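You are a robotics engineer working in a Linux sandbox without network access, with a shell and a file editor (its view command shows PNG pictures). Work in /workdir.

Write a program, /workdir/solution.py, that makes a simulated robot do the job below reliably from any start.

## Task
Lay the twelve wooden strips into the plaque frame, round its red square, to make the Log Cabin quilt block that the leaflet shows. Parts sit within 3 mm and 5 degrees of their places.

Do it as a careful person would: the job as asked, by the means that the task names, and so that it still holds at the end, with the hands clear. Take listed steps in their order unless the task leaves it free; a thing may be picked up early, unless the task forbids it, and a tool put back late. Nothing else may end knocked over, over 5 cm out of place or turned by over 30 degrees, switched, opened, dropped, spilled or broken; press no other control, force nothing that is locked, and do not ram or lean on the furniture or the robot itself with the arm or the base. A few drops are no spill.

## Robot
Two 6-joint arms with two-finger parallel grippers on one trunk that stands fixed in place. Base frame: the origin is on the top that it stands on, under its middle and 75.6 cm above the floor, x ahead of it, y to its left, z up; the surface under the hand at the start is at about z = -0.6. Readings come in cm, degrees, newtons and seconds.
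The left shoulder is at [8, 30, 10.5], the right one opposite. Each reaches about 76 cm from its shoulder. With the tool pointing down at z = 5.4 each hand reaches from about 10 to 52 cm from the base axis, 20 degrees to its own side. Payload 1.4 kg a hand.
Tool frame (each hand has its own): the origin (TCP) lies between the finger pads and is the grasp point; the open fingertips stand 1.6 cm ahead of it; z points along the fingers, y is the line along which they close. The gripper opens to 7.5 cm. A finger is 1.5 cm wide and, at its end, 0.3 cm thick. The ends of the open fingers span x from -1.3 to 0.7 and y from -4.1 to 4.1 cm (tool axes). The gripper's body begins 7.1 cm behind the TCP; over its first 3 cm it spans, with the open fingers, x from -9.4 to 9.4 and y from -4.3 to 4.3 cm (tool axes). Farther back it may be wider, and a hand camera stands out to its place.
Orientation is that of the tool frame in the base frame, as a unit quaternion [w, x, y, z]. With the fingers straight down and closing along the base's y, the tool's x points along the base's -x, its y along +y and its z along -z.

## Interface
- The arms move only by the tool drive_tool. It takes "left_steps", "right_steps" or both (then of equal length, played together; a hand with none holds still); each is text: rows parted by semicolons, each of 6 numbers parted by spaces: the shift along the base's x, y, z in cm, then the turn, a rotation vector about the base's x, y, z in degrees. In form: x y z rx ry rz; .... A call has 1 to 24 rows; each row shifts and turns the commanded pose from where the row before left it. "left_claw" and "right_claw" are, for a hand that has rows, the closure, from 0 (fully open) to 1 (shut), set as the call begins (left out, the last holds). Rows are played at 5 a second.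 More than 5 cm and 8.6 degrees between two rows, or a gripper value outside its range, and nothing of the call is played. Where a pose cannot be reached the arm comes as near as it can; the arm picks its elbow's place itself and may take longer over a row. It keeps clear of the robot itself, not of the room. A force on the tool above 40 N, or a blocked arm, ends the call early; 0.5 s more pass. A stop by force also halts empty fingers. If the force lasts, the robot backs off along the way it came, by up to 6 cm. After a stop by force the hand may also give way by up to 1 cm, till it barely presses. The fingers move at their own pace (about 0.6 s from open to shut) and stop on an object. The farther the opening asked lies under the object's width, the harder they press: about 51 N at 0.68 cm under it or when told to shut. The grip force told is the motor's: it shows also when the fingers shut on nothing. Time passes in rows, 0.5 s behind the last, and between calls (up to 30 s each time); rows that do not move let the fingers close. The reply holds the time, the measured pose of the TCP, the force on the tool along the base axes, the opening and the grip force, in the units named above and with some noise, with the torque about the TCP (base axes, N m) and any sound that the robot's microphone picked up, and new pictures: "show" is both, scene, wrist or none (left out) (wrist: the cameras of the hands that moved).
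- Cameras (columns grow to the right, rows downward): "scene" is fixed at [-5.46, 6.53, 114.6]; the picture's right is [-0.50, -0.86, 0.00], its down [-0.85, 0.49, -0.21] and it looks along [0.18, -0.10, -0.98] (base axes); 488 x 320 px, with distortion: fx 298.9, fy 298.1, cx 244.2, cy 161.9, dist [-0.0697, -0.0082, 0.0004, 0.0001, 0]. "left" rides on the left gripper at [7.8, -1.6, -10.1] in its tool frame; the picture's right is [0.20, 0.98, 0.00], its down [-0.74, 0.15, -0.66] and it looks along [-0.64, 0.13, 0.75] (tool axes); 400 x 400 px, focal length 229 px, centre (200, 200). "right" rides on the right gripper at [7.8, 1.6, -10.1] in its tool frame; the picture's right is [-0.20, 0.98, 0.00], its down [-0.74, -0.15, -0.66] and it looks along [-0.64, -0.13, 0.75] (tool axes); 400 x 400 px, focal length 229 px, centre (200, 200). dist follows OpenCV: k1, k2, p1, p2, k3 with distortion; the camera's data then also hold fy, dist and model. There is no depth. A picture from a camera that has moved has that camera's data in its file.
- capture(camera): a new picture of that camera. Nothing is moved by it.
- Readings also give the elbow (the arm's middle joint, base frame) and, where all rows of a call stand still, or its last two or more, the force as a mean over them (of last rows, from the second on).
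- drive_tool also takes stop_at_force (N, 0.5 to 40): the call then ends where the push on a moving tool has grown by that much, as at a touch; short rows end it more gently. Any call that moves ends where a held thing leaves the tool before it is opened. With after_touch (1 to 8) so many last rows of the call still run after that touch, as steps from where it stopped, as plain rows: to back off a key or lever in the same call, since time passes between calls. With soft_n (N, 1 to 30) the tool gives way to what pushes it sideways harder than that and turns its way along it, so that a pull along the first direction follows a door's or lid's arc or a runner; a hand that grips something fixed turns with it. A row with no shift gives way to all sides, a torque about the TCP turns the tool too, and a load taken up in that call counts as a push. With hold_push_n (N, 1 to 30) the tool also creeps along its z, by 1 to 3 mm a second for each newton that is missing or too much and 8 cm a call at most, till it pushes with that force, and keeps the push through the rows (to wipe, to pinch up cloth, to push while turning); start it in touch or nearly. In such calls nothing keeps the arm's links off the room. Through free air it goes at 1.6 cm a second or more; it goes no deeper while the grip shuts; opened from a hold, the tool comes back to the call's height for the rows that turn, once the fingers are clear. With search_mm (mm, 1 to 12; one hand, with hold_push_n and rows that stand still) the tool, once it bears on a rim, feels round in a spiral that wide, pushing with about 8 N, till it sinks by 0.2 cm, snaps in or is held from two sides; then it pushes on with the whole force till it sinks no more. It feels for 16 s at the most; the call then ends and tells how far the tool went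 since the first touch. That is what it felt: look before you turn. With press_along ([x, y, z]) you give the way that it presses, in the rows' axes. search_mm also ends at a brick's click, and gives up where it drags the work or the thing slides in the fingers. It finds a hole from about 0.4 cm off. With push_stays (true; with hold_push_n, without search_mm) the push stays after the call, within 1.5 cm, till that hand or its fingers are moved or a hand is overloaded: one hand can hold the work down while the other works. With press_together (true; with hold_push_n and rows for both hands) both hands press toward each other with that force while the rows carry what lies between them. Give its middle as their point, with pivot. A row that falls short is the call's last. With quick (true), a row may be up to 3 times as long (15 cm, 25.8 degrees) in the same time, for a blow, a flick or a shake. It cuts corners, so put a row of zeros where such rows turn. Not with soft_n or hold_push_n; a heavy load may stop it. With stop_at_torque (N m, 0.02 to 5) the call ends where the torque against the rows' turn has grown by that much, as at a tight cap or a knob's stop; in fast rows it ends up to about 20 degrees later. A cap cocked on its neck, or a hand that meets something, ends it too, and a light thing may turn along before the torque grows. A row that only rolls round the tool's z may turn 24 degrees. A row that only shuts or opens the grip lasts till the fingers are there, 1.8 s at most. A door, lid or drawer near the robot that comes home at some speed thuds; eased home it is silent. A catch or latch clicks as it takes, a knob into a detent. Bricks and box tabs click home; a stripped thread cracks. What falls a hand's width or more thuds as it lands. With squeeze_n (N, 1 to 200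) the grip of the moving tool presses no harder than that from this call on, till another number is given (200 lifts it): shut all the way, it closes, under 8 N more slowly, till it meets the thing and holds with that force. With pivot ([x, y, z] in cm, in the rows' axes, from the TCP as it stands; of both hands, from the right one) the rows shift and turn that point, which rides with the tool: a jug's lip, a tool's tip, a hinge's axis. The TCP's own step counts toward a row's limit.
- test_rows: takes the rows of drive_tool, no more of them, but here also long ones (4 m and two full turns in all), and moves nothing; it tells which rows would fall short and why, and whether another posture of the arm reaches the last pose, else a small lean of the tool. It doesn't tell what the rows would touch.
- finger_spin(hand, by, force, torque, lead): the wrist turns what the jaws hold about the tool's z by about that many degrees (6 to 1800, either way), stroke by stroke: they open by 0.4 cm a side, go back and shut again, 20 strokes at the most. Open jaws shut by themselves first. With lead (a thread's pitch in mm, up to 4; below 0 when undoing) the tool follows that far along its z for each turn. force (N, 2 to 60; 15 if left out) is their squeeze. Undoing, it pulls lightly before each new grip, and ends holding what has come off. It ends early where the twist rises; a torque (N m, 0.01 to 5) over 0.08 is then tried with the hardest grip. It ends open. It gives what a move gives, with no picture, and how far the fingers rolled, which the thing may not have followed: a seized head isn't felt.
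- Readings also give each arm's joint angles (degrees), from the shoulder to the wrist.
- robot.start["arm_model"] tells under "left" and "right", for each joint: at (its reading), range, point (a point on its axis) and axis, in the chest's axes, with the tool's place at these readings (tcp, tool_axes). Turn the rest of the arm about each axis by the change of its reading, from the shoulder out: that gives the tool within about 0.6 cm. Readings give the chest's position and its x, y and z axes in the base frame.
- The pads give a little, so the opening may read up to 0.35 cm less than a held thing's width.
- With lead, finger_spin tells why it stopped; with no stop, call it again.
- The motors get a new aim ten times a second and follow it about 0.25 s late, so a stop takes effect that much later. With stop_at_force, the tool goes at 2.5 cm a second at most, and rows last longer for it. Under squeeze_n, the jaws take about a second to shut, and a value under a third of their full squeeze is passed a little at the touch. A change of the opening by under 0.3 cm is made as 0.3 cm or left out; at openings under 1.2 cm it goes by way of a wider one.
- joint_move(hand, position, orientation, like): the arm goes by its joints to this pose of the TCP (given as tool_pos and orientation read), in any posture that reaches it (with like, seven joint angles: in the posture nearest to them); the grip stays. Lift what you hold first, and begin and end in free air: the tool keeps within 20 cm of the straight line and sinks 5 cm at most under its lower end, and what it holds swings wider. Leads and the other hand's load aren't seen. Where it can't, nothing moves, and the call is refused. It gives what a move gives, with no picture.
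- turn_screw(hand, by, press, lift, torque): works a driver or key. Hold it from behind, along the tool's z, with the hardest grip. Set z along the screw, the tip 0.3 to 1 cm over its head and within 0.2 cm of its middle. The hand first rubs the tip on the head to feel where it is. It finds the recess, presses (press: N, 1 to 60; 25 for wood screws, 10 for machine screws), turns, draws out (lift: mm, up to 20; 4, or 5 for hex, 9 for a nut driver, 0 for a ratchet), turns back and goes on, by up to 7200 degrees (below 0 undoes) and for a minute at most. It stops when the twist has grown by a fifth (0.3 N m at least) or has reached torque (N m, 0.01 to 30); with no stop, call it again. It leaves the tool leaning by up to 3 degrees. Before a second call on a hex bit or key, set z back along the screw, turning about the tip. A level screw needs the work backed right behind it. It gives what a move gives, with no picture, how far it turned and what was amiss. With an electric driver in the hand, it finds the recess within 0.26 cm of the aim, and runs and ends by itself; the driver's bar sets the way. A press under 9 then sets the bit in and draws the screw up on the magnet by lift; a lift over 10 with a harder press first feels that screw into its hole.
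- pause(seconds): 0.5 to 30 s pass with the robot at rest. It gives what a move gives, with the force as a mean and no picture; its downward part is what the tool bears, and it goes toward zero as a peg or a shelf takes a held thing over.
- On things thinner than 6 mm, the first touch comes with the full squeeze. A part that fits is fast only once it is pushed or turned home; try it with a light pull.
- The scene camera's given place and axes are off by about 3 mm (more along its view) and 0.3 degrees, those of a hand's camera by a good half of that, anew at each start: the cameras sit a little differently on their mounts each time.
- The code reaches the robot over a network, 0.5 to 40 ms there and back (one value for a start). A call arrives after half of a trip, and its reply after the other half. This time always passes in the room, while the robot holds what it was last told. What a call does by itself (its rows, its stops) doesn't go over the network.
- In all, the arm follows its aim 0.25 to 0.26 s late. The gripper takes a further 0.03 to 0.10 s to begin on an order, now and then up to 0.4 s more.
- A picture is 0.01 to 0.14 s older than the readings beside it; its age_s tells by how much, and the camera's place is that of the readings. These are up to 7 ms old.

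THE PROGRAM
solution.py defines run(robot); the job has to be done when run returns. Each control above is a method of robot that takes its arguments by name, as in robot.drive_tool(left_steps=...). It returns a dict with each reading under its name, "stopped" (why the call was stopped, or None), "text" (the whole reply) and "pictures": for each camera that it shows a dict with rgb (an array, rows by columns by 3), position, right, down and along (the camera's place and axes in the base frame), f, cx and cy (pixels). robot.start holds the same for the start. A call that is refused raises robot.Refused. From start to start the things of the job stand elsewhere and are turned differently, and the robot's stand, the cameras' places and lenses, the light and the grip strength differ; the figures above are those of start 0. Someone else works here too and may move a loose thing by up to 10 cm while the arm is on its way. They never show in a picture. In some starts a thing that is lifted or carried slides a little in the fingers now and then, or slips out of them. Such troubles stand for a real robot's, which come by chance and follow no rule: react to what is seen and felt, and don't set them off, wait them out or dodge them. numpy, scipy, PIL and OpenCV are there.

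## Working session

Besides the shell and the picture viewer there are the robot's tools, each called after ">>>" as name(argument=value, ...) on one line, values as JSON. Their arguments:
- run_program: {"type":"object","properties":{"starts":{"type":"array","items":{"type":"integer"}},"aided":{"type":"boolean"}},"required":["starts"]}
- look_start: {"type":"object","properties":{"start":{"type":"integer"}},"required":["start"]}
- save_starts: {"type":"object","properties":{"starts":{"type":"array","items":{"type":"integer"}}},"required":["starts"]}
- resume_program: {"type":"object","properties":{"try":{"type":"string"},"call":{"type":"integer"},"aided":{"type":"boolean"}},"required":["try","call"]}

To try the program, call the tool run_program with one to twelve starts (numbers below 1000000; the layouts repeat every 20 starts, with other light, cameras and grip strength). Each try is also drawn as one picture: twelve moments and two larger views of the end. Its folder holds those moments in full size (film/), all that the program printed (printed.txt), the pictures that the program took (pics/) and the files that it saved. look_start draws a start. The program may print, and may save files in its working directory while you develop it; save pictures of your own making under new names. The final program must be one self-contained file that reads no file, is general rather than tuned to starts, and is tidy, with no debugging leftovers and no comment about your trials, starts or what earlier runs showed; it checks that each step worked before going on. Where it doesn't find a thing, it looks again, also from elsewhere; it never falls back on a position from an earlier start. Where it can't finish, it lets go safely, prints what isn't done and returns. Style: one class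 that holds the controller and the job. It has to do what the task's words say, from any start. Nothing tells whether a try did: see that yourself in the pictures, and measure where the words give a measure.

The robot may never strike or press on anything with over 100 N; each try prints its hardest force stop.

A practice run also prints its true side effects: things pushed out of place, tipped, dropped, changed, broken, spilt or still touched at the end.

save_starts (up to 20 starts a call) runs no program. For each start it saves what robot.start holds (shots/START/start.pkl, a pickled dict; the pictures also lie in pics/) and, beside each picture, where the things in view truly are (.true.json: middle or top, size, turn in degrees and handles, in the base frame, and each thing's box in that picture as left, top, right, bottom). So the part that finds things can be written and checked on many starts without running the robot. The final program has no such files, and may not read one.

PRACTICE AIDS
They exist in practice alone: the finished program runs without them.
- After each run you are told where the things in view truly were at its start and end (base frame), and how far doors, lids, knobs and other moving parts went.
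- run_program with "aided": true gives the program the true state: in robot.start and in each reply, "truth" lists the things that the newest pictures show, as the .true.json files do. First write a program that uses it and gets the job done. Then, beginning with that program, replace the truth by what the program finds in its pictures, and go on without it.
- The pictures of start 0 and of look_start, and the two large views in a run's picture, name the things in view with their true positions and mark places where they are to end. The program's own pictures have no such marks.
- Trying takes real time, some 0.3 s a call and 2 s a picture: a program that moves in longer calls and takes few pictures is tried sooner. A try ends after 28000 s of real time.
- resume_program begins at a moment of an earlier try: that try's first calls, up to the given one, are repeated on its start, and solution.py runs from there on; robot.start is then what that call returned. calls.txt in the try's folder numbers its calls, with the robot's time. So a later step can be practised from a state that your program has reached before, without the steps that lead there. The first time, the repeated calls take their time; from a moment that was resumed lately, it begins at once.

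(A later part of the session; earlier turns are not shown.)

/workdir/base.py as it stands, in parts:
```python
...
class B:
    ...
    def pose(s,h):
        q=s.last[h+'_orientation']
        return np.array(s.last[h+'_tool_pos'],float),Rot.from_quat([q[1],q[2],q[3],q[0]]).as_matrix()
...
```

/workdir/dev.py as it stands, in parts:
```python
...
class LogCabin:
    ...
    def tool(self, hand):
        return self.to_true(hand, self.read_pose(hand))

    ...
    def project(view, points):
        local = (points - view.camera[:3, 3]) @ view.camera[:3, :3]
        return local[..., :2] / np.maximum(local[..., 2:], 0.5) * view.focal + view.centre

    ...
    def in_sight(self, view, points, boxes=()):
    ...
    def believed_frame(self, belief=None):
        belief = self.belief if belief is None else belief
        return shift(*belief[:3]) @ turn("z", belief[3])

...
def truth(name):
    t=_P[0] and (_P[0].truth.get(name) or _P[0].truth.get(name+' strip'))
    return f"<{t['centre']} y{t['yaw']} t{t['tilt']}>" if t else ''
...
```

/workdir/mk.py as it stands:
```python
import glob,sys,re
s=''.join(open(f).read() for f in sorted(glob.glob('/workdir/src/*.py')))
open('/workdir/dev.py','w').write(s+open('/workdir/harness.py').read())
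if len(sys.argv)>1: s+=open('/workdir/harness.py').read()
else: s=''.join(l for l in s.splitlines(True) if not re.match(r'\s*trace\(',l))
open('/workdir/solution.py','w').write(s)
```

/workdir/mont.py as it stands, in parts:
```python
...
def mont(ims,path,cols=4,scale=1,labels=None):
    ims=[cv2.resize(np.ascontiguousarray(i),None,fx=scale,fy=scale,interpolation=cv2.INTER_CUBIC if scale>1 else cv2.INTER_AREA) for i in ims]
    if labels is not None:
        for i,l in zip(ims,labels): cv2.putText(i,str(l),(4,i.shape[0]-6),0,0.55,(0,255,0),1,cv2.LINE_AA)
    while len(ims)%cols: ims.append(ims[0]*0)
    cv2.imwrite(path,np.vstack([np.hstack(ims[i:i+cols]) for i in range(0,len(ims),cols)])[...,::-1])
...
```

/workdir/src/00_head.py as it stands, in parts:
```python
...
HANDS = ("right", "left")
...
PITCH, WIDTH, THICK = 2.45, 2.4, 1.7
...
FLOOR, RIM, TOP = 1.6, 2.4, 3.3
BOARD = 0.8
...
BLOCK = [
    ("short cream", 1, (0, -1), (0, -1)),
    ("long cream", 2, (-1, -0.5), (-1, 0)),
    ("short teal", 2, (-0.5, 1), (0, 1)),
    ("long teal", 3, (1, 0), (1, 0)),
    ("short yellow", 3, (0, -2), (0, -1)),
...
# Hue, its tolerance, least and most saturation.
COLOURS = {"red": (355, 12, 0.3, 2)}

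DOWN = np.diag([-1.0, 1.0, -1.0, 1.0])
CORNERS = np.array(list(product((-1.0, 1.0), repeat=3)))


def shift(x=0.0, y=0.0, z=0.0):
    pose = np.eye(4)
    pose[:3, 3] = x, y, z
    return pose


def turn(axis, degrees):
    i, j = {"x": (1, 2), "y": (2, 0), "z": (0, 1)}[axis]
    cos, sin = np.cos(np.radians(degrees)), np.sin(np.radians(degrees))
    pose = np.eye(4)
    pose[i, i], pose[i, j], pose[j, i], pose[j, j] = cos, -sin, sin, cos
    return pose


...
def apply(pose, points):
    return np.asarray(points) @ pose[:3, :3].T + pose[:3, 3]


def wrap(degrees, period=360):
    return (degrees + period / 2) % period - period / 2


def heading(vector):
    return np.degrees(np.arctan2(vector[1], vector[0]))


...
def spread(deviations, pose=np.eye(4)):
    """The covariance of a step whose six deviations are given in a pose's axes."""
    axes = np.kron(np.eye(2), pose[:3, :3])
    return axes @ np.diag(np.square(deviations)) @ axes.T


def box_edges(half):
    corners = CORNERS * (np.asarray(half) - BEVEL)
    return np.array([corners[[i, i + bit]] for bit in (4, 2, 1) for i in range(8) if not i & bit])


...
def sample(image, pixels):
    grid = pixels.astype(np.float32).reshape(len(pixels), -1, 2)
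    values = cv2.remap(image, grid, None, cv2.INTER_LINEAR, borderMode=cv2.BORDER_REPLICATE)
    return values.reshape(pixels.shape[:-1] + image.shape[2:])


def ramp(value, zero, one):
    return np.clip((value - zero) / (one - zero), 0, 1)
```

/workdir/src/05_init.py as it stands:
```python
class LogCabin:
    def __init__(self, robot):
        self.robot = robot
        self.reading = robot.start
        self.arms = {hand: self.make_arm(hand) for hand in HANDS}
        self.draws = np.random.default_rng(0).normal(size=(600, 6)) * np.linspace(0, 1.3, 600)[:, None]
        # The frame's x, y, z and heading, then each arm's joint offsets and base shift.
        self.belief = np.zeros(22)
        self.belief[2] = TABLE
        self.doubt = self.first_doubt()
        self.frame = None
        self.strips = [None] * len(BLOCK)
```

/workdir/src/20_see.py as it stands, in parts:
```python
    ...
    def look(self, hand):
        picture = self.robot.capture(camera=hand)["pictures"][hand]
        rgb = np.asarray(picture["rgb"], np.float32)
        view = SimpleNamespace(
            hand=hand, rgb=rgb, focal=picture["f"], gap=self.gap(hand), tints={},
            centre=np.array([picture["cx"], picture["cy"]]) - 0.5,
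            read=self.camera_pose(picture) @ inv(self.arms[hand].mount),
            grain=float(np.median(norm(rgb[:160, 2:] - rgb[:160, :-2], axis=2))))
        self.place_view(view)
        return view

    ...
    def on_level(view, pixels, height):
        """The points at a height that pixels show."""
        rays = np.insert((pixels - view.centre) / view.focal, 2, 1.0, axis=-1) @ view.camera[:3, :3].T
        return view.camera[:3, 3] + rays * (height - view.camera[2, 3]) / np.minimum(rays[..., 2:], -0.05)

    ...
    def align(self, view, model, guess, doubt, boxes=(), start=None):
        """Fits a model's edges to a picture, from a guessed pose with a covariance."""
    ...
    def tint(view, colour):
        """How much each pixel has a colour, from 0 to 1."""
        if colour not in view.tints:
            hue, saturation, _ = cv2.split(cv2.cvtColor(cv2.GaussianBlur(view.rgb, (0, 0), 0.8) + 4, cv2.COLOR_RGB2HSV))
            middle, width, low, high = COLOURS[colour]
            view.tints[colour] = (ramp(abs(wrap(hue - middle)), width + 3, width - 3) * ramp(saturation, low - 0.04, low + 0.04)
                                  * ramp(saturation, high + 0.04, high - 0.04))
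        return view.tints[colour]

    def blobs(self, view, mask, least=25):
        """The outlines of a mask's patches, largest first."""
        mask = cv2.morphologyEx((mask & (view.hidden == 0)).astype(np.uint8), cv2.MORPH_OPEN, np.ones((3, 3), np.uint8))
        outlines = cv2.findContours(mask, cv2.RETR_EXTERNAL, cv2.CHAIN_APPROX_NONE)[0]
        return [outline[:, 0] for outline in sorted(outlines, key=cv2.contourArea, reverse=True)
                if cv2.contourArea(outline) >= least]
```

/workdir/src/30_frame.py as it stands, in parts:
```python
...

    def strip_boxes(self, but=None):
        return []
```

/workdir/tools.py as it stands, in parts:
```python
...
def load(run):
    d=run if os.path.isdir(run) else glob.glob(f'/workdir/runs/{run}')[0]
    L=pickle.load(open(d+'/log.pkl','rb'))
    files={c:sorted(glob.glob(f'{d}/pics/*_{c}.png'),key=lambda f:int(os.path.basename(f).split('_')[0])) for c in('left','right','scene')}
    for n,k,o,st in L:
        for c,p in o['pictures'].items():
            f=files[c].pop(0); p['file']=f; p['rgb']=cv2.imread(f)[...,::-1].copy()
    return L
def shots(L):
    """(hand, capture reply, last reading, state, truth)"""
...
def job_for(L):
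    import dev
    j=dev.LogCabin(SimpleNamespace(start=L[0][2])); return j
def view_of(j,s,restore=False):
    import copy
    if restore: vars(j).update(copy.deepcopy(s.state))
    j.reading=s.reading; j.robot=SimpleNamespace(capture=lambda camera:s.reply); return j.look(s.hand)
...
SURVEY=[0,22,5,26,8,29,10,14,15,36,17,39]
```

```bash
cd /workdir && cat mont.py tab.py && python3 tab.py 0 2 && python3 - <<'E'
from tools import *
L=load('005_start10'); S=shots(L)
import json
for k,t in S[0].truth.items():
    if k in('short cream strip','plaque frame','long teal strip') or 'strip' not in k: print(t)
mont([s.rgb for s in S],'v/a.png',6,0.7,[str(i) for i in range(22)])
E
```

```text
import cv2,numpy as np,pickle,sys
def mont(ims,path,cols=4,scale=1,labels=None):
    ims=[cv2.resize(np.ascontiguousarray(i),None,fx=scale,fy=scale,interpolation=cv2.INTER_CUBIC if scale>1 else cv2.INTER_AREA) for i in ims]
    if labels is not None:
        for i,l in zip(ims,labels): cv2.putText(i,str(l),(4,i.shape[0]-6),0,0.55,(0,255,0),1,cv2.LINE_AA)
    while len(ims)%cols: ims.append(ims[0]*0)
    cv2.imwrite(path,np.vstack([np.hstack(ims[i:i+cols]) for i in range(0,len(ims),cols)])[...,::-1])
def pics(run):
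    L=pickle.load(open(f'runs/{run}/log.pkl','rb'))
    return [(i,c,p,o) for i,(n,k,o) in enumerate(L) for c,p in o['pictures'].items() if c!='scene']
import json,pickle,numpy as np,sys
for s in range(int(sys.argv[1]),int(sys.argv[2])):
    t={}
    for c in ['scene','left','right']:
        for o in json.load(open(f'shots/{s}/pics/000_{c}.true.json'))['things']: t[o['name']]=o
    d=pickle.load(open(f'shots/{s}/start.pkl','rb'))
    print('==',s,d['left_tool_pos'],d['right_tool_pos'],d['pictures']['scene']['position'],d['pictures']['scene']['f'], 'n',sum(k.endswith('strip') for k in t))
    print('; '.join(f"{''.join(w[:2] for w in o['name'].replace(' strip','').split())} {o['centre'][0]},{o['centre'][1]},{o['centre'][2]} y{o.get('yaw')}"+(f" T{o['tilt']}" if o.get('tilt') else '') for o in t.values()))
== 0 [39.64, 29.64, 10.99] [25.01, -48.6, 11.7] [ -5.46   6.53 114.6 ] 298.9 n 12
plfr 23.7,-18.2,1.1 y-94.0; shcr 21.9,9.0,1.1 y-21.0; locr 17.4,-43.2,1.1 y-126.0; shte 2.5,9.8,0.3 y32.0; lote -2.3,-49.2,0.3 y83.0; shye 34.8,-33.9,0.8 y-171.0 T15; loye 36.7,2.7,1.1 y-6.0; shbl 16.9,-36.5,1.1 y-6.0; lobl 30.8,-43.9,1.1 y-6.0; shor 22.2,4.2,1.1 y-6.0; loor 30.2,-51.7,1.1 y0.0; shpu 33.7,-3.0,1.1 y-6.0; lopu 33.7,9.1,1.1 y-6.0; doqu 40.9,25.3,1.5 yNone; sebo 24.2,-43.3,-0.2 y-96.0; fibo 28.8,3.5,-0.2 y-96.0
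== 1 [39.65, 29.63, 10.92] [39.78, -29.7, 11.73] [-14.77  12.87 140.61] 407.7 n 11
plfr 24.2,-11.9,0.7 y-9.0; shcr 23.6,4.2,0.7 y-4.0; shte 12.7,17.0,-0.1 y116.0; lote 10.2,-42.5,-0.1 y38.0; shye 41.6,-32.3,0.7 y-4.0; loye 43.5,8.7,0.7 y-4.0; shbl 18.7,-31.6,0.6 y0.0 T9; lobl 38.7,-38.1,0.7 y-4.0; shor 28.9,9.8,0.7 y-4.0; loor 37.1,-43.9,0.7 y-4.0; shpu 33.9,3.0,0.7 y172.0; lopu 40.3,15.0,0.7 y-4.0; doqu 47.2,31.4,1.1 yNone; sebo 32.1,-37.5,-0.6 y-94.0; locale 59.5,-16.2,12.3 y-93.0; fibo 35.6,9.3,-0.6 y-94.0
{'name': 'plaque frame', 'centre': [36.4, -16.5, 1.5], 'size': [20.8, 20.8, 3.3], 'yaw': -88.0, 'tilt': 0, 'foot_top_z': [-0.1, 3.2]}
{'name': 'short cream strip', 'centre': [31.9, 0.2, 1.5], 'size': [2.4, 2.4, 1.7], 'yaw': 21.0, 'tilt': 0, 'foot_top_z': [0.7, 2.4]}
{'name': 'doll quilt', 'centre': [47.1, 28.5, 2.0], 'corners': [[57.7, 18.8, 0.8], [55.4, 36.0, 0.0], [37.8, 34.0, 2.4], [37.8, 19.0, 1.2]], 'top_z': 6.2, 'own_corners': [[44.5, 32.1, 0.0], [37.8, 19.0, 1.2], [52.9, 19.5, 0.0], [48.7, 37.3, 0.4]], 'lies_open': 0.28}
{'name': 'log cabin leaflet', 'centre': [61.8, -18.2, 13.1], 'size': [42.0, 19.3, 26.5], 'yaw': -91.0, 'tilt': 0, 'foot_top_z': [-0.1, 26.4]}
{'name': 'long teal strip', 'centre': [13.4, -44.1, 0.7], 'size': [7.3, 2.4, 1.7], 'yaw': 167.0, 'tilt': 0, 'foot_top_z': [-0.1, 1.6]}
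```

View /workdir/v/a.png

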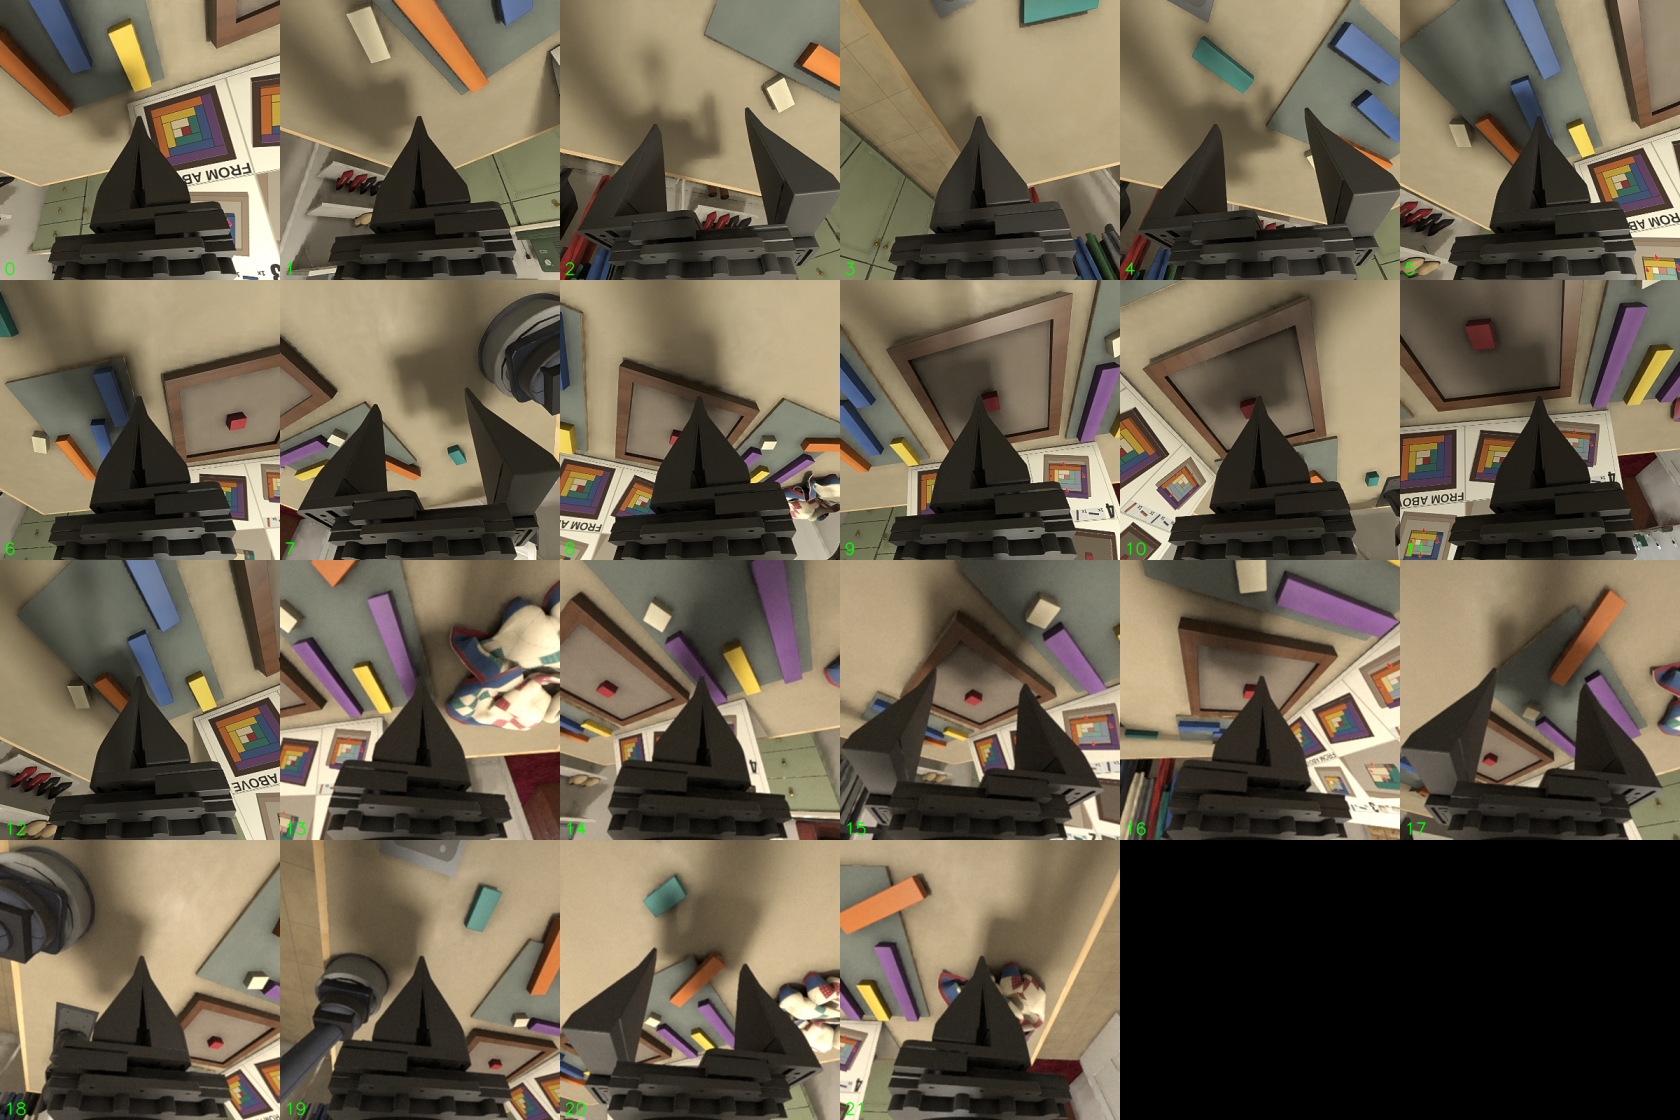

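```bash
cd /workdir && cat > t2.py <<'E'
from tools import *; from dev import *; import time,dev,collections
dev.trace=lambda *a:None
cals=pickle.load(open('cals.pkl','rb'))
D=collections.defaultdict(list)
for s in SURVEY:
    L=load(f'005_start{s}'); S=shots(L); j=job_for(L); j.belief,j.doubt,j.frame,j.arms=cals[s]
    T=S[0].truth['plaque frame']; F=shift(*T['centre'][:2],T['foot_top_z'][0])@turn('z',wrap(T['yaw'],90))
    G=j.believed_frame()@inv(F)
    for i,sh in enumerate(S):
        v=view_of(j,sh)
        for n,t in sh.truth.items():
            if 'strip' not in n or t['tilt']>3: continue
            P=G@shift(*t['centre'])@turn('z',t['yaw']); l=t['size'][0]
            pts=apply(P,[(x,0,.85) for x in np.linspace(-l/2+1.2,l/2-1.2,5)])
            if norm(pts[2]-v.camera[:3,3])>35: continue
            ok=j.in_sight(v,pts)
            if ok.sum()<3: continue
            for c in sample(cv2.GaussianBlur(v.rgb,(0,0),.8),j.project(v,pts[ok])): D[n.split()[1]].append((s,i>12,*c))
pickle.dump(dict(D),open('col.pkl','wb'))
for c,d in D.items():
    d=np.array(d); hsv=cv2.cvtColor((d[None,:,2:]+4).astype(np.float32),cv2.COLOR_RGB2HSV)[0]
    print(c,len(d),*[np.percentile(hsv[:,k],[.5,2,10,50,90,98,99.5]) for k in range(3)])
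print()
for s in SURVEY:
  for h in(0,1):
    line=f'{s:2d} {h} '
    for c in ['cream','yellow','orange','teal','blue','purple']:
        d=np.array(D[c]); d=d[(d[:,0]==s)&(d[:,1]==h)]
        if not len(d): line+=' '*20; continue
        hsv=np.median(cv2.cvtColor((d[None,:,2:]+4).astype(np.float32),cv2.COLOR_RGB2HSV)[0],axis=0)
        line+=f'| {c[:2]} {hsv[0]:4.0f} {hsv[1]:.2f} {hsv[2]:4.0f} '
    print(line)
E
python3 t2.py
```

```text
orange 276 [21.11 21.61 22.5  24.43 28.43 32.42 35.8 ] [0.32 0.43 0.58 0.67 0.71 0.72 0.73] [104.3  111.55 128.32 222.24 256.71 258.61 258.9 ]
teal 170 [ 41.48  42.4  157.98 165.41 175.35 177.65 178.54] [0.18 0.19 0.27 0.36 0.42 0.44 0.45] [ 75.15  75.68  85.38 151.98 196.76 219.92 226.31]
cream 396 [ 10.85  33.97  39.55  45.22  59.75  88.   145.32] [0.   0.   0.08 0.19 0.29 0.32 0.36] [ 80.01 107.03 146.   237.42 258.54 258.92 258.97]
blue 327 [216.97 217.26 218.38 220.39 222.94 224.03 225.29] [0.25 0.27 0.34 0.42 0.47 0.5  0.51] [ 79.75  86.96  99.08 167.41 211.26 246.43 250.05]
strip 429 [ 14.37  22.53  25.77  81.59 279.64 311.97 338.58] [0.03 0.03 0.05 0.11 0.46 0.68 0.72] [ 39.11  47.11  64.34 126.07 182.8  229.77 256.43]
purple 512 [274.62 275.85 278.77 288.4  298.12 312.05 318.71] [0.16 0.22 0.28 0.33 0.36 0.38 0.39] [ 65.02  71.68  98.95 157.33 195.9  211.16 219.6 ]
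yellow 426 [43.   43.97 45.77 49.72 60.01 65.89 67.45] [0.2  0.24 0.4  0.55 0.64 0.67 0.69] [120.91 137.09 206.53 246.38 258.84 258.97 258.99]

 0 0 | cr   44 0.16  238 | ye   60 0.51  259 | or   25 0.69  244 | te  161 0.37   89 | bl  221 0.40  160 | pu  293 0.32  172 
 0 1 | cr   45 0.18  240 | ye   48 0.61  207 | or   24 0.65  222 | te  164 0.38   77                     | pu  286 0.35  140 
22 0 | cr   45 0.00  259 | ye   59 0.31  259                                         | bl  220 0.44  213 | pu  281 0.35  190 
22 1 | cr   51 0.21  173 | ye   57 0.41  258 | or   28 0.55  178 | te   43 0.19  187                     | pu  281 0.33  192 
 5 0 | cr   49 0.21  238 | ye   51 0.57  252                     | te  164 0.40  148 | bl  219 0.41  167 | pu  291 0.33  152 
 5 1 | cr   44 0.25  243 | ye   48 0.62  252 | or   24 0.70  227 | te  158 0.33  167                     | pu  305 0.31  162 
26 0 | cr   42 0.18  237 | ye   55 0.52  258                                         | bl  222 0.43  174                     
26 1 | cr   51 0.11  240 | ye   50 0.56  226 | or   24 0.60  222 | te  176 0.32  146                     | pu  279 0.36  158 
 8 0 | cr   50 0.23  258 | ye   60 0.45  259 | or   28 0.70  152                     | bl  218 0.41  190 | pu  288 0.30  193 
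 8 1 | cr   58 0.13  251 | ye   57 0.54  258 | or   26 0.67  226 | te  159 0.31  196                     | pu  293 0.30  157 
29 0 | cr   55 0.12  246 | ye   51 0.55  252 | or   26 0.67  236                     | bl  219 0.42  172 | pu  290 0.31  165 
29 1 | cr   41 0.29  138 | ye   49 0.58  239 | or   25 0.67  226 | te  167 0.40  113                     | pu  288 0.33  151 
10 0 | cr   45 0.25  228 | ye   48 0.61  237 | or   24 0.71  149 | te  163 0.38  126 | bl  219 0.39  159 | pu  292 0.33  138 
10 1 | cr   41 0.27  195 | ye   46 0.65  256 | or   23 0.67  223 | te  160 0.28  142                     | pu  296 0.31  150 
14 0                     | ye   61 0.29  258 | or   31 0.51  254 | te  176 0.43  192 | bl  221 0.43  235 | pu  275 0.34  205 
14 1                     | ye   50 0.54  243 | or   30 0.55  257 | te  171 0.30  218                     | pu  284 0.32  192 
15 0 | cr   45 0.27  175 | ye   56 0.53  250 | or   26 0.67  249 | te  165 0.40  111 | bl  219 0.41  141 | pu  289 0.31  178 
15 1                     | ye   48 0.60  232 | or   25 0.66  212 | te  164 0.37  121                     | pu  289 0.32  142 
36 0 | cr   44 0.18  209 | ye   49 0.57  236 | or   25 0.68  200                     | bl  222 0.46  155 | pu  283 0.37  146 
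36 1 | cr   45 0.15  240 | ye   48 0.59  233 | or   23 0.63  214 | te  173 0.34  131                     | pu  282 0.35  148 
17 0 | cr   59 0.09  251 | ye   57 0.48  259 | or   26 0.67  249 | te  172 0.41  156 | bl  221 0.45  181 | pu  283 0.35  175 
17 1 | cr   44 0.15  225 | ye   47 0.58  213 | or   24 0.68  225 | te  165 0.29  158                     | pu  293 0.33  136 
39 0 | cr   40 0.17  195 | ye   49 0.51  233 | or   25 0.63  231 | te  178 0.39  120 | bl  223 0.45  129 | pu  280 0.37  176 
39 1                     | ye   48 0.55  234 | or   24 0.63  222                                         | pu  278 0.36  166 
```

```bash
cd /workdir && python3 - <<'E'
from tools import *
ims=[];lab=[]
for s in SURVEY:
    S=shots(load(f'005_start{s}'))
    for i in (12,14): ims.append(S[i].rgb[:300]); lab.append(f'{s}/{i}')
mont(ims,'v/a.png',6,0.7,lab)
E
```

```text
(no output)
```

View /workdir/v/a.png

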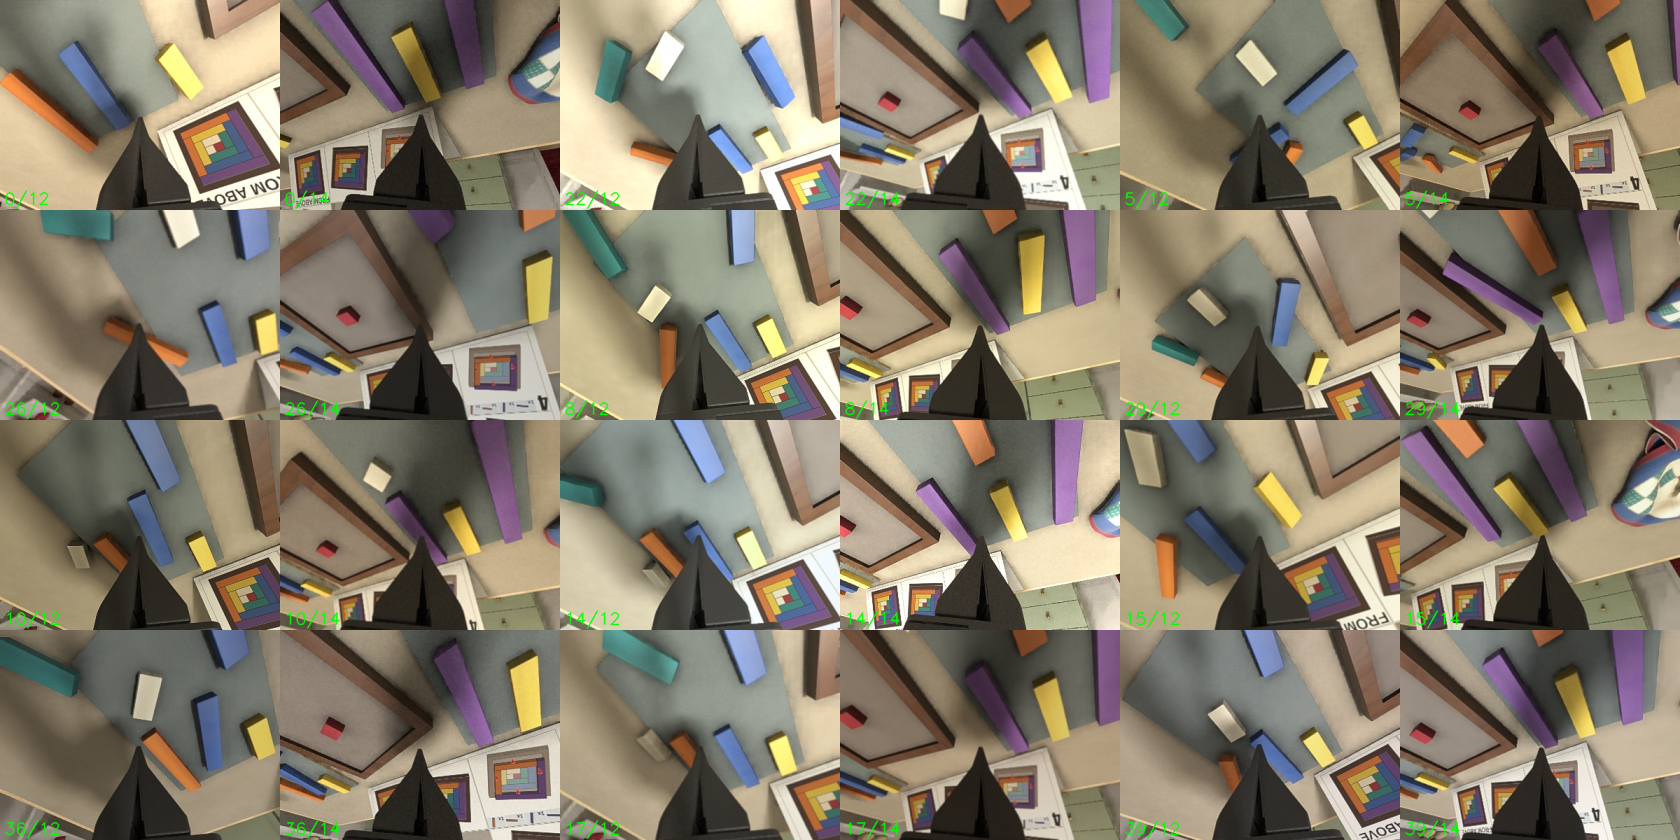

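```bash
cd /workdir
python3 - <<'E'
from tools import *; import json
for s in SURVEY:
    L=pickle.load(open(f'runs/005_start{s}/log.pkl','rb')); T={}
    for i,(n,k,o,st) in enumerate(L):
        for t in o.get('truth',[]):
            if t['name'] in T and np.linalg.norm(np.array(t['centre'])-T[t['name']][0]['centre'])>.5: print(s,i,T[t['name']][1],t['name'],T[t['name']][0]['centre'],T[t['name']][0].get('yaw'),t['centre'],t.get('yaw'))
            T[t['name']]=(t,i)
from dev import *
for s in range(20):
    t={}
    for c in ['scene','left','right']:
        for o in json.load(open(f'shots/{s}/pics/000_{c}.true.json'))['things']: t[o['name']]=o
    for r in SURVEY:
        if r%20==s:
            for n,k,o,st in pickle.load(open(f'runs/005_start{r}/log.pkl','rb')):
                for x in o.get('truth',[]): t.setdefault(x['name'],x)
    if 'log cabin leaflet' not in t: print(s,'?'); continue
    l=t['log cabin leaflet']; n=np.array([np.cos(np.radians(l['yaw']+90)),np.sin(np.radians(l['yaw']+90))]); a=np.array([-n[1],n[0]])
    out=[]
    for k,o in t.items():
        if k.endswith('strip') or 'frame' in k:
            d=np.array(o['centre'][:2])-l['centre'][:2]
            if abs(d@a)<26: out.append((round(-d@n-9.65,1),k,o['centre'][0]))
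    print(s,l['centre'],l['yaw'],sorted(out)[:2],[o for o in out if 'frame' in o[1]])
E
```

```text
0 [52.6, -20.8, 12.7] -93.0 [(np.float64(7.4), 'short yellow strip', 34.8), (np.float64(7.5), 'long yellow strip', 36.7)] [(np.float64(19.3), 'plaque frame', 23.7)]
1 [59.5, -16.2, 12.3] -93.0 [(np.float64(7.4), 'short yellow strip', 41.6), (np.float64(7.6), 'long yellow strip', 43.5)] [(np.float64(25.8), 'plaque frame', 24.2)]
2 [62.2, -13.1, 13.1] -83.0 [(np.float64(7.5), 'short yellow strip', 47.3), (np.float64(7.9), 'long yellow strip', 41.9)] [(np.float64(18.6), 'plaque frame', 34.0)]
3 [56.0, -19.8, 12.3] -95.0 [(np.float64(6.1), 'short yellow strip', 38.7), (np.float64(7.8), 'long yellow strip', 40.7)] [(np.float64(19.6), 'plaque frame', 27.0)]
4 [61.5, -12.6, 12.6] -93.0 [(np.float64(6.6), 'short yellow strip', 44.2), (np.float64(7.8), 'long yellow strip', 45.3)] [(np.float64(14.9), 'plaque frame', 36.9)]
5 [63.4, -9.9, 12.6] -83.0 [(np.float64(6.7), 'short yellow strip', 49.3), (np.float64(7.8), 'long yellow strip', 43.2)] [(np.float64(16.2), 'plaque frame', 37.6)]
6 [62.9, -6.1, 12.7] -88.0 [(np.float64(6.9), 'short yellow strip', 47.0), (np.float64(7.6), 'long yellow strip', 44.9)] [(np.float64(16.9), 'plaque frame', 36.5)]
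7 [58.5, -21.8, 13.0] -91.0 [(np.float64(3.3), 'short yellow strip', 45.3), (np.float64(8.1), 'long yellow strip', 41.2)] [(np.float64(19.1), 'plaque frame', 29.7)]
8 [59.9, -21.2, 12.4] -88.0 [(np.float64(6.4), 'short yellow strip', 44.2), (np.float64(8.8), 'long blue strip', 42.0)] [(np.float64(18.7), 'plaque frame', 31.3)]
9 [65.1, -19.8, 13.1] -85.0 [(np.float64(6.4), 'short yellow strip', 50.5), (np.float64(8.2), 'long yellow strip', 45.2)] [(np.float64(19.4), 'plaque frame', 36.1)]
10 [61.8, -18.2, 13.1] -91.0 [(np.float64(6.6), 'short yellow strip', 45.2), (np.float64(7.9), 'long yellow strip', 44.7)] [(np.float64(15.8), 'plaque frame', 36.4)]
11 [60.3, -19.5, 12.5] -95.0 [(np.float64(4.0), 'short yellow strip', 45.3), (np.float64(7.9), 'long yellow strip', 44.9)] [(np.float64(18.8), 'plaque frame', 32.0)]
12 ?
13 [57.0, -12.3, 12.8] -85.0 [(np.float64(6.6), 'short yellow strip', 42.5), (np.float64(8.0), 'long yellow strip', 37.4)] [(np.float64(16.4), 'plaque frame', 31.0)]
14 [59.5, -20.3, 12.7] -91.0 [(np.float64(6.1), 'short yellow strip', 43.5), (np.float64(8.2), 'long yellow strip', 42.1)] [(np.float64(18.0), 'plaque frame', 31.9)]
15 [55.0, -24.4, 13.0] -93.0 [(np.float64(8.0), 'long yellow strip', 38.6), (np.float64(9.0), 'long blue strip', 35.1)] [(np.float64(18.9), 'plaque frame', 26.6)]
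16 [60.8, -1.2, 12.3] -84.0 [(np.float64(7.3), 'short yellow strip', 46.5), (np.float64(7.9), 'long yellow strip', 41.6)] [(np.float64(18.0), 'plaque frame', 34.0)]
17 [60.7, -14.5, 13.2] -90.0 [(np.float64(6.7), 'short yellow strip', 44.4), (np.float64(8.0), 'long yellow strip', 43.1)] [(np.float64(21.6), 'plaque frame', 29.5)]
18 [61.2, -16.0, 12.5] -93.0 [(np.float64(6.6), 'short yellow strip', 44.1), (np.float64(8.0), 'long yellow strip', 44.8)] [(np.float64(20.0), 'plaque frame', 31.5)]
19 [59.4, -16.4, 12.3] -86.0 [(np.float64(6.6), 'short yellow strip', 44.4), (np.float64(8.1), 'long yellow strip', 40.1)] [(np.float64(16.9), 'plaque frame', 32.9)]
```

```bash
cd /workdir && python3 - <<'E'
import re
p='src/00_head.py'; s=open(p).read()
s=s.replace('''COLOURS = {"red": (355, 12, 0.3, 2)}''','''COLOURS = {
    "red": (355, 12, 0.3, 2), "orange": (27, 11, 0.54, 2), "yellow": (55, 16, 0.44, 2),
    "teal": (168, 20, 0.22, 2), "blue": (224, 14, 0.24, 2), "purple": (294, 34, 0.16, 2),
    "cream": (50, 25, -1, 0.48),
}''')
open(p,'w').write(s)
p='src/20_see.py'; s=open(p).read()
a=s.index('            hue, saturation, _ ='); b=s.index('        return view.tints[colour]')
s=s[:a]+'''            hue, saturation, value = cv2.split(cv2.cvtColor(view.smooth + 4, cv2.COLOR_RGB2HSV))
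            middle, width, low, high = COLOURS[colour]
            hue_fits = ramp(abs(wrap(hue - middle)), width + 3, width - 3)
            if colour == "cream":
                hue_fits = np.maximum(hue_fits, ramp(saturation, 0.12, 0.06) * ramp(value, 170, 210))
            saturation += 0.2 * ramp(value, 246, 257) * ramp(saturation, 0.05, 0.15)  # glare washes colours out
            view.tints[colour] = hue_fits * ramp(saturation, low - 0.04, low + 0.04) * ramp(saturation, high + 0.04, high - 0.04)
'''+s[b:]
s=s.replace('''hand=hand, rgb=rgb, focal''','''hand=hand, rgb=rgb, smooth=cv2.GaussianBlur(rgb, (0, 0), 0.8), focal''')
open(p,'w').write(s)
p='src/30_frame.py'; s=open(p).read()
s=s[:s.index('    def strip_boxes')]
open(p,'w').write(s)
p='src/05_init.py'; s=open(p).read()
s=s.replace('[None] * len(BLOCK)','[self.make_strip(*entry) for entry in BLOCK]')
open(p,'w').write(s)
E
cat > src/40_strips.py <<'E'
    # ------------------------------------------------------ finding strips

    @staticmethod
    def make_strip(name, cells, middle, outward):
        """A strip's shape, its place in the frame (own y outward) and what is known of it.

        Its pose is given in the base frame while it is loose, in the tool's frame
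        while a hand has it, and in the plaque's frame once it is laid.
        """
        half = np.array([(cells - 1) * PITCH + WIDTH, WIDTH, THICK]) / 2
        colour = name.split()[1]
        place = shift(*PITCH * np.array(middle), FLOOR + THICK / 2) @ turn("z", heading(outward) - 90)
        return SimpleNamespace(name=name, colour=colour, cells=cells, half=half, place=place,
                               edges=box_edges(half), boxes=[(np.eye(4), half)], spacing=4,
                               contrast=0.0 if colour == "cream" else 0.8, state="lost", pose=None, merit=0.0)

    def pose_of(self, strip):
        if strip.state in HANDS:
            return self.tool(strip.state) @ strip.pose
        return self.frame @ strip.pose if strip.state == "laid" else strip.pose

    def strip_boxes(self, but=None):
        return [(self.pose_of(strip), strip.half) for strip in self.strips if strip.state != "lost" and strip is not but]

    def patches(self, view, colour):
        """Outlines in a view that may be strips of a colour."""
        coloured = self.tint(view, colour) > 0.5
        if colour != "cream":
            return self.blobs(view, coloured, 80)
        # Cream has the table's hue: it shows as a brighter patch with a sharp outline.
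        light = np.log(view.smooth.mean(axis=2) + 10)
        sharp = np.hypot(*np.gradient(light))
        found = [(np.percentile(sharp[outline[:, 1], outline[:, 0]], 30), outline)
                 for level in np.arange(np.log(262), np.log(60), -0.05)
                 for outline in self.blobs(view, coloured & (light > level), 80) if len(outline) < 500]
        kept = []
        for sharpness, outline in sorted(found, key=lambda patch: -patch[0]):
            if sharpness > 0.008 and all(norm(outline.mean(axis=0) - other.mean(axis=0)) > 10 for other in kept):
                kept.append(outline)
        return kept

    def fit_strip(self, view, strip, guess, doubt, boxes=()):
        """Fits a strip near a guessed pose; merit tells, from 0 to 1, how well edges and colour agree."""
        fit = self.align(view, strip, guess, doubt, boxes)
        if fit is None:
            return None
        tint = self.tint(view, strip.colour)

        def coloured(xs):
            points = apply(fit.pose, [(x, y, 0.3) for x in xs for y in (-0.6, 0, 0.6)])
            points = points[self.in_sight(view, points, boxes)]
            return sample(tint, self.project(view, points)).mean() if len(points) else None

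        fit.fill = coloured(np.linspace(-1, 1, 9) * (strip.half[0] - 0.4)) or 0.0
        ends = [fit.likeness[(strip.edges[fit.marks.edge, :, 0] * side > 0).all(axis=1)] for side in (-1, 1)]
        fit.ends = [end.mean() if len(end) >= 3 else None for end in ends]
        fit.spill = [coloured([side * (strip.half[0] + 1.6)]) for side in (-1, 1)]
        fit.merit = fit.share * ramp(fit.fill, 0.2, 0.8) * min(1 if end is None else ramp(end, 0, 0.5) for end in fit.ends)
        return fit

    def sightings(self, view, colour):
        """Fits of whole strips of a colour, wherever they lie in a view."""
        found = []
        for outline in self.patches(view, colour):
            points = self.on_level(view, outline, self.belief[2] + THICK + BOARD / 2)
            middle, sides, angle = cv2.minAreaRect(points[:, :2].astype(np.float32))
            angle += 90 * (sides[1] > sides[0])
            centre = shift(*middle, self.belief[2] + (THICK + BOARD) / 2)
            ray = centre[:3, 3] - view.camera[:3, 3]
            if not 1.0 < min(sides) < 7 or norm(ray[:2]) > -1.6 * ray[2]:
                continue
            fits = []
            for strip in self.strips:
                if strip.colour != colour or not -2.5 < max(sides) - 2 * strip.half[0] < 3.5:
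                    continue
                for twist, roll in product({1: (0, 45, 90, 135), 2: (-15, 15)}.get(strip.cells, (0,)), (0, 90)):
                    level = centre @ turn("z", angle + twist)
                    doubt = spread([0.5, 0.5, 0.2, 12, 6, 4 + 10 / strip.cells], level)
                    doubt[:3, :3] += np.outer(ray, ray) * (0.6 / ray[2]) ** 2
                    fit = self.fit_strip(view, strip, level @ turn("x", roll), doubt)
                    if fit is not None:
                        fit.strip = strip
                        fit.merit *= 0.9 if roll else 1
                        fits.append(fit)
            best = max(fits, key=lambda fit: fit.merit, default=None)
            if best is not None and None not in best.ends:
                found.append(best)
        return found

E
python3 mk.py dbg
cat > t3.py <<'E'
from tools import *; from dev import *; import time,dev,collections
from multiprocessing import Pool
dev.trace=lambda *a:None
cals=pickle.load(open('cals.pkl','rb'))
def one(s):
    cv2.setNumThreads(1)
    L=load(f'005_start{s}'); S=shots(L); j=job_for(L); j.belief,j.doubt,j.frame,j.arms=cals[s]
    T=S[0].truth['plaque frame']; F=shift(*T['centre'][:2],T['foot_top_z'][0])@turn('z',wrap(T['yaw'],90))
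    G=F@inv(j.believed_frame()); R=[]; t0=time.time()
    for i,sh in enumerate(S):
        v=view_of(j,sh)
        for c in COLOURS:
            if c=='red': continue
            for f in j.sightings(v,c):
                t=sh.truth.get(f.strip.name+' strip'); P=G@f.pose
                if t is None: continue
                e=P[:3,3]-t['centre']; tilt=np.degrees(np.arccos(abs(P[2,2])))
                R.append(dict(s=s,i=i,name=f.strip.name,e=e,ey=wrap(heading(P[:,0])-t['yaw'],90 if f.strip.cells==1 else 180),tilt=tilt,tt=t['tilt'],merit=f.merit,share=f.share,fill=f.fill,ends=f.ends,spill=f.spill,n=f.count,P=P,d=norm(f.pose[:3,3]-v.camera[:3,3]),px=f.marks.pixels,lk=f.likeness))
    print(s,len(R),'%.1f'%(time.time()-t0),end='; ')
    return R
if __name__=='__main__':
    R=sum(Pool(2).map(one,SURVEY),[]); pickle.dump(R,open('det.pkl','wb'))
E
export OMP_NUM_THREADS=1 OPENBLAS_NUM_THREADS=1; time python3 t3.py
cat > t3b.py <<'E'
from tools import *; from dev import *
R=pickle.load(open('det.pkl','rb'))
good=[r for r in R if norm(r['e'])<2.5]; bad=[r for r in R if norm(r['e'])>=2.5]
print(len(good),len(bad)); print('good merit',np.percentile([r['merit'] for r in good],[1,5,10,25,50,90]),'bad',np.sort([r['merit'] for r in bad])[::-1][:30])
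for s in SURVEY:
    print(f'{s:2d}',' '.join('%s %d/%.2f'%(n[0][0]+n[0].split()[1][:2],sum(r['merit']>.5 for r in good if r['s']==s and r['name']==n[0]),max([r['merit'] for r in good if r['s']==s and r['name']==n[0]],default=0)) for n in BLOCK))
for r in sorted(bad,key=lambda r:-r['merit'])[:14]: print(r['s'],r['i'],r['name'],r['P'][:3,3],r['e'],'%.2f %.2f'%(r['merit'],r['share']),r['n'],round(r['d']))
E
python3 t3b.py
```

```text
0 142 10.5; 22 103 7.7; 10 110 7.9; 14 158 10.2; 17 91 7.0; 39 102 8.1; 5 123 8.7; 26 85 6.5; 8 133 9.8; 29 122 9.1; 15 191 13.0; 36 105 7.2; 451 1014
good merit [0.02 0.43 0.6  0.74 0.87 0.95] bad [0.82 0.79 0.77 0.75 0.75 0.73 0.73 0.73 0.73 0.72 0.72 0.71 0.71 0.71 0.7  0.7  0.69 0.68 0.67 0.67 0.66 0.66 0.66 0.65 0.65 0.65 0.65 0.65 0.64 0.64]
 0 scr 6/0.94 lcr 1/0.95 ste 0/0.45 lte 1/0.80 sye 4/0.79 lye 4/0.96 sbl 0/0.00 lbl 4/0.94 sor 3/0.92 lor 2/0.98 spu 5/0.96 lpu 2/0.93
22 scr 5/0.97 lcr 3/0.94 ste 1/0.85 lte 5/0.95 sye 4/0.93 lye 6/0.95 sbl 3/0.78 lbl 4/0.95 sor 0/0.00 lor 1/0.89 spu 4/0.94 lpu 3/0.94
 5 scr 5/0.98 lcr 5/0.99 ste 1/0.62 lte 2/0.74 sye 5/0.96 lye 3/0.96 sbl 3/0.88 lbl 1/0.78 sor 2/0.96 lor 1/0.84 spu 2/0.67 lpu 1/0.95
26 scr 3/0.94 lcr 5/0.83 ste 2/0.87 lte 3/0.95 sye 6/0.92 lye 4/0.93 sbl 3/0.88 lbl 3/0.91 sor 2/0.81 lor 0/0.00 spu 2/0.97 lpu 2/0.93
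 8 scr 4/0.95 lcr 3/0.96 ste 1/0.60 lte 2/0.96 sye 5/0.95 lye 4/0.80 sbl 2/0.79 lbl 2/0.91 sor 2/0.89 lor 2/0.93 spu 3/0.94 lpu 2/0.95
29 scr 6/0.98 lcr 4/0.94 ste 2/0.55 lte 3/0.88 sye 2/0.89 lye 4/0.96 sbl 1/0.63 lbl 2/0.95 sor 3/0.94 lor 1/0.95 spu 4/0.95 lpu 4/0.92
10 scr 9/0.99 lcr 5/0.92 ste 3/0.86 lte 2/0.81 sye 5/0.98 lye 4/0.95 sbl 1/0.89 lbl 1/0.93 sor 2/0.87 lor 0/0.00 spu 6/0.89 lpu 2/0.92
14 scr 5/0.96 lcr 3/0.93 ste 2/0.77 lte 2/0.95 sye 1/0.94 lye 5/0.95 sbl 3/0.95 lbl 1/0.97 sor 3/0.92 lor 0/0.00 spu 5/0.92 lpu 2/0.84
15 scr 4/0.84 lcr 7/0.94 ste 1/0.64 lte 1/0.67 sye 2/0.62 lye 7/0.97 sbl 2/0.93 lbl 3/0.95 sor 3/0.97 lor 4/0.94 spu 4/0.93 lpu 1/0.94
36 scr 4/0.98 lcr 5/0.95 ste 1/0.92 lte 2/0.95 sye 5/0.97 lye 4/0.97 sbl 3/0.96 lbl 4/0.97 sor 2/0.91 lor 3/0.96 spu 3/0.93 lpu 1/0.74
17 scr 4/0.97 lcr 4/0.88 ste 0/0.45 lte 4/0.88 sye 4/0.91 lye 5/0.94 sbl 1/0.89 lbl 3/0.95 sor 2/0.93 lor 0/0.00 spu 2/0.71 lpu 2/0.96
39 scr 6/0.81 lcr 5/0.96 ste 2/0.93 lte 0/0.47 sye 4/0.95 lye 5/0.92 sbl 1/0.70 lbl 2/0.96 sor 3/0.83 lor 1/0.73 spu 4/0.95 lpu 3/0.95
14 0 short cream [ 59.42 -16.76   0.76] [ 38.32 -12.76  -0.14] 0.82 0.82 22 34
39 5 short cream [ 30.67 -43.33   1.48] [ 10.87 -38.93   0.38] 0.79 0.79 44 23
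14 9 long cream [52.63 -7.35  0.65] [12.63 44.45 -0.05] 0.77 0.77 28 37
15 4 long cream [ 47.39 -44.12   1.01] [24.99  1.98 -0.39] 0.75 0.84 29 40
8 2 short cream [ 29.27 -46.68   1.71] [  3.77 -47.08   0.91] 0.75 0.75 48 23
36 1 short cream [ 39.09 -71.71   1.04] [ 12.89 -76.91  -0.46] 0.73 0.73 27 33
8 0 short purple [ 61.28 -31.04   0.12] [ 22.18 -33.34  -0.68] 0.73 0.81 71 32
8 0 short blue [ 60.14 -32.77   0.24] [32.84 -2.27 -0.56] 0.73 0.81 50 31
8 10 long cream [52.1  -6.78  0.28] [22.   37.92 -0.52] 0.73 0.74 28 38
15 5 short purple [ 55.88 -33.99   0.51] [ 22.78 -28.49  -0.89] 0.72 0.81 62 37
8 19 long cream [ 7.72 20.31 -0.06] [-22.38  65.01  -0.86] 0.72 0.94 46 22
8 0 long cream [ 54.62 -42.55   0.13] [24.52  2.15 -0.67] 0.71 0.79 27 29
22 2 short cream [ 31.82 -79.75   0.54] [  2.32 -82.05  -0.66] 0.71 0.71 18 41
5 5 long cream [ 60.13 -29.95   0.82] [29.53  7.55 -0.08] 0.71 0.78 28 40
real	0m55.684s
user	1m46.978s
sys	0m0.370s
```

```bash
cd /workdir && cat > t3c.py <<'E'
from tools import *; from dev import *
R=pickle.load(open('det.pkl','rb'))
good=[r for r in R if norm(r['e'])<2.5]; bad=[r for r in R if norm(r['e'])>=2.5 and r['d']<30]
SS={s:shots(load(f'005_start{s}')) for s in SURVEY}
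def crop(r):
    im=SS[r['s']][r['i']].rgb; c=(r['px'].min(0)+r['px'].max(0))/2; h=max(np.ptp(r['px'],axis=0).max()*.75,30); k=100/h
    o=cv2.warpAffine(im,np.array([[k,0,100-k*c[0]],[0,k,100-k*c[1]]]),(200,200),flags=cv2.INTER_CUBIC)
    for u,l in zip((r['px']-c)*k+100,r['lk']): cv2.circle(o,tuple(u.round().astype(int).tolist()),1,(0,255,0) if l>.5 else (255,0,0),-1)
    return o
sel=sorted(bad,key=lambda r:-r['merit'])[:24]+[r for r in sorted(good,key=lambda r:r['merit']) if r['d']<28][:24]
mont([crop(r) for r in sel],'v/a.png',8,1,['%d/%d %s %.2f'%(r['s'],r['i'],r['name'][0]+r['name'].split()[1][:2],r['merit']) for r in sel])
for h in (0,1):
  for lo,hi in((0,24),(24,30),(30,50)):
    g=[r for r in good if r['merit']>.7 and lo<=r['d']<hi and (r['i']>12)==h]
    e=np.array([np.r_[r['e'],r['ey'],r['tilt']-r['tt']] for r in g]); print(h,lo,len(g),'med',np.median(e,0),'p90',np.percentile(abs(e),90,axis=0),'max',abs(e).max(0))
E
python3 t3c.py
```

```text
0 0 45 med [-0.13 -0.41  0.1   0.02  1.72] p90 [0.42 0.65 0.45 1.02 8.77] max [ 0.55  0.79  0.77  2.13 16.05]
0 24 94 med [-0.09 -0.22  0.1   0.1   1.49] p90 [0.57 0.56 0.42 1.14 5.09] max [ 1.62  1.03  0.84  5.86 18.99]
0 30 74 med [ 0.13 -0.07  0.03  0.12  1.83] p90 [0.4  0.5  0.35 1.73 3.67] max [0.79 1.46 0.79 4.   6.98]
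1 0 37 med [-0.11  0.13  0.04 -0.    1.4 ] p90 [0.26 0.38 0.45 1.01 8.16] max [ 1.3   0.87  0.71  1.44 11.39]
1 24 65 med [-0.07  0.09 -0.1   0.04  0.9 ] p90 [0.5  0.44 0.4  1.27 4.28] max [0.73 0.67 0.57 4.4  8.38]
1 30 51 med [ 0.06  0.16 -0.36  0.07  1.38] p90 [0.82 0.51 0.7  0.93 4.18] max [ 1.79  1.13  1.18  2.31 13.18]
```

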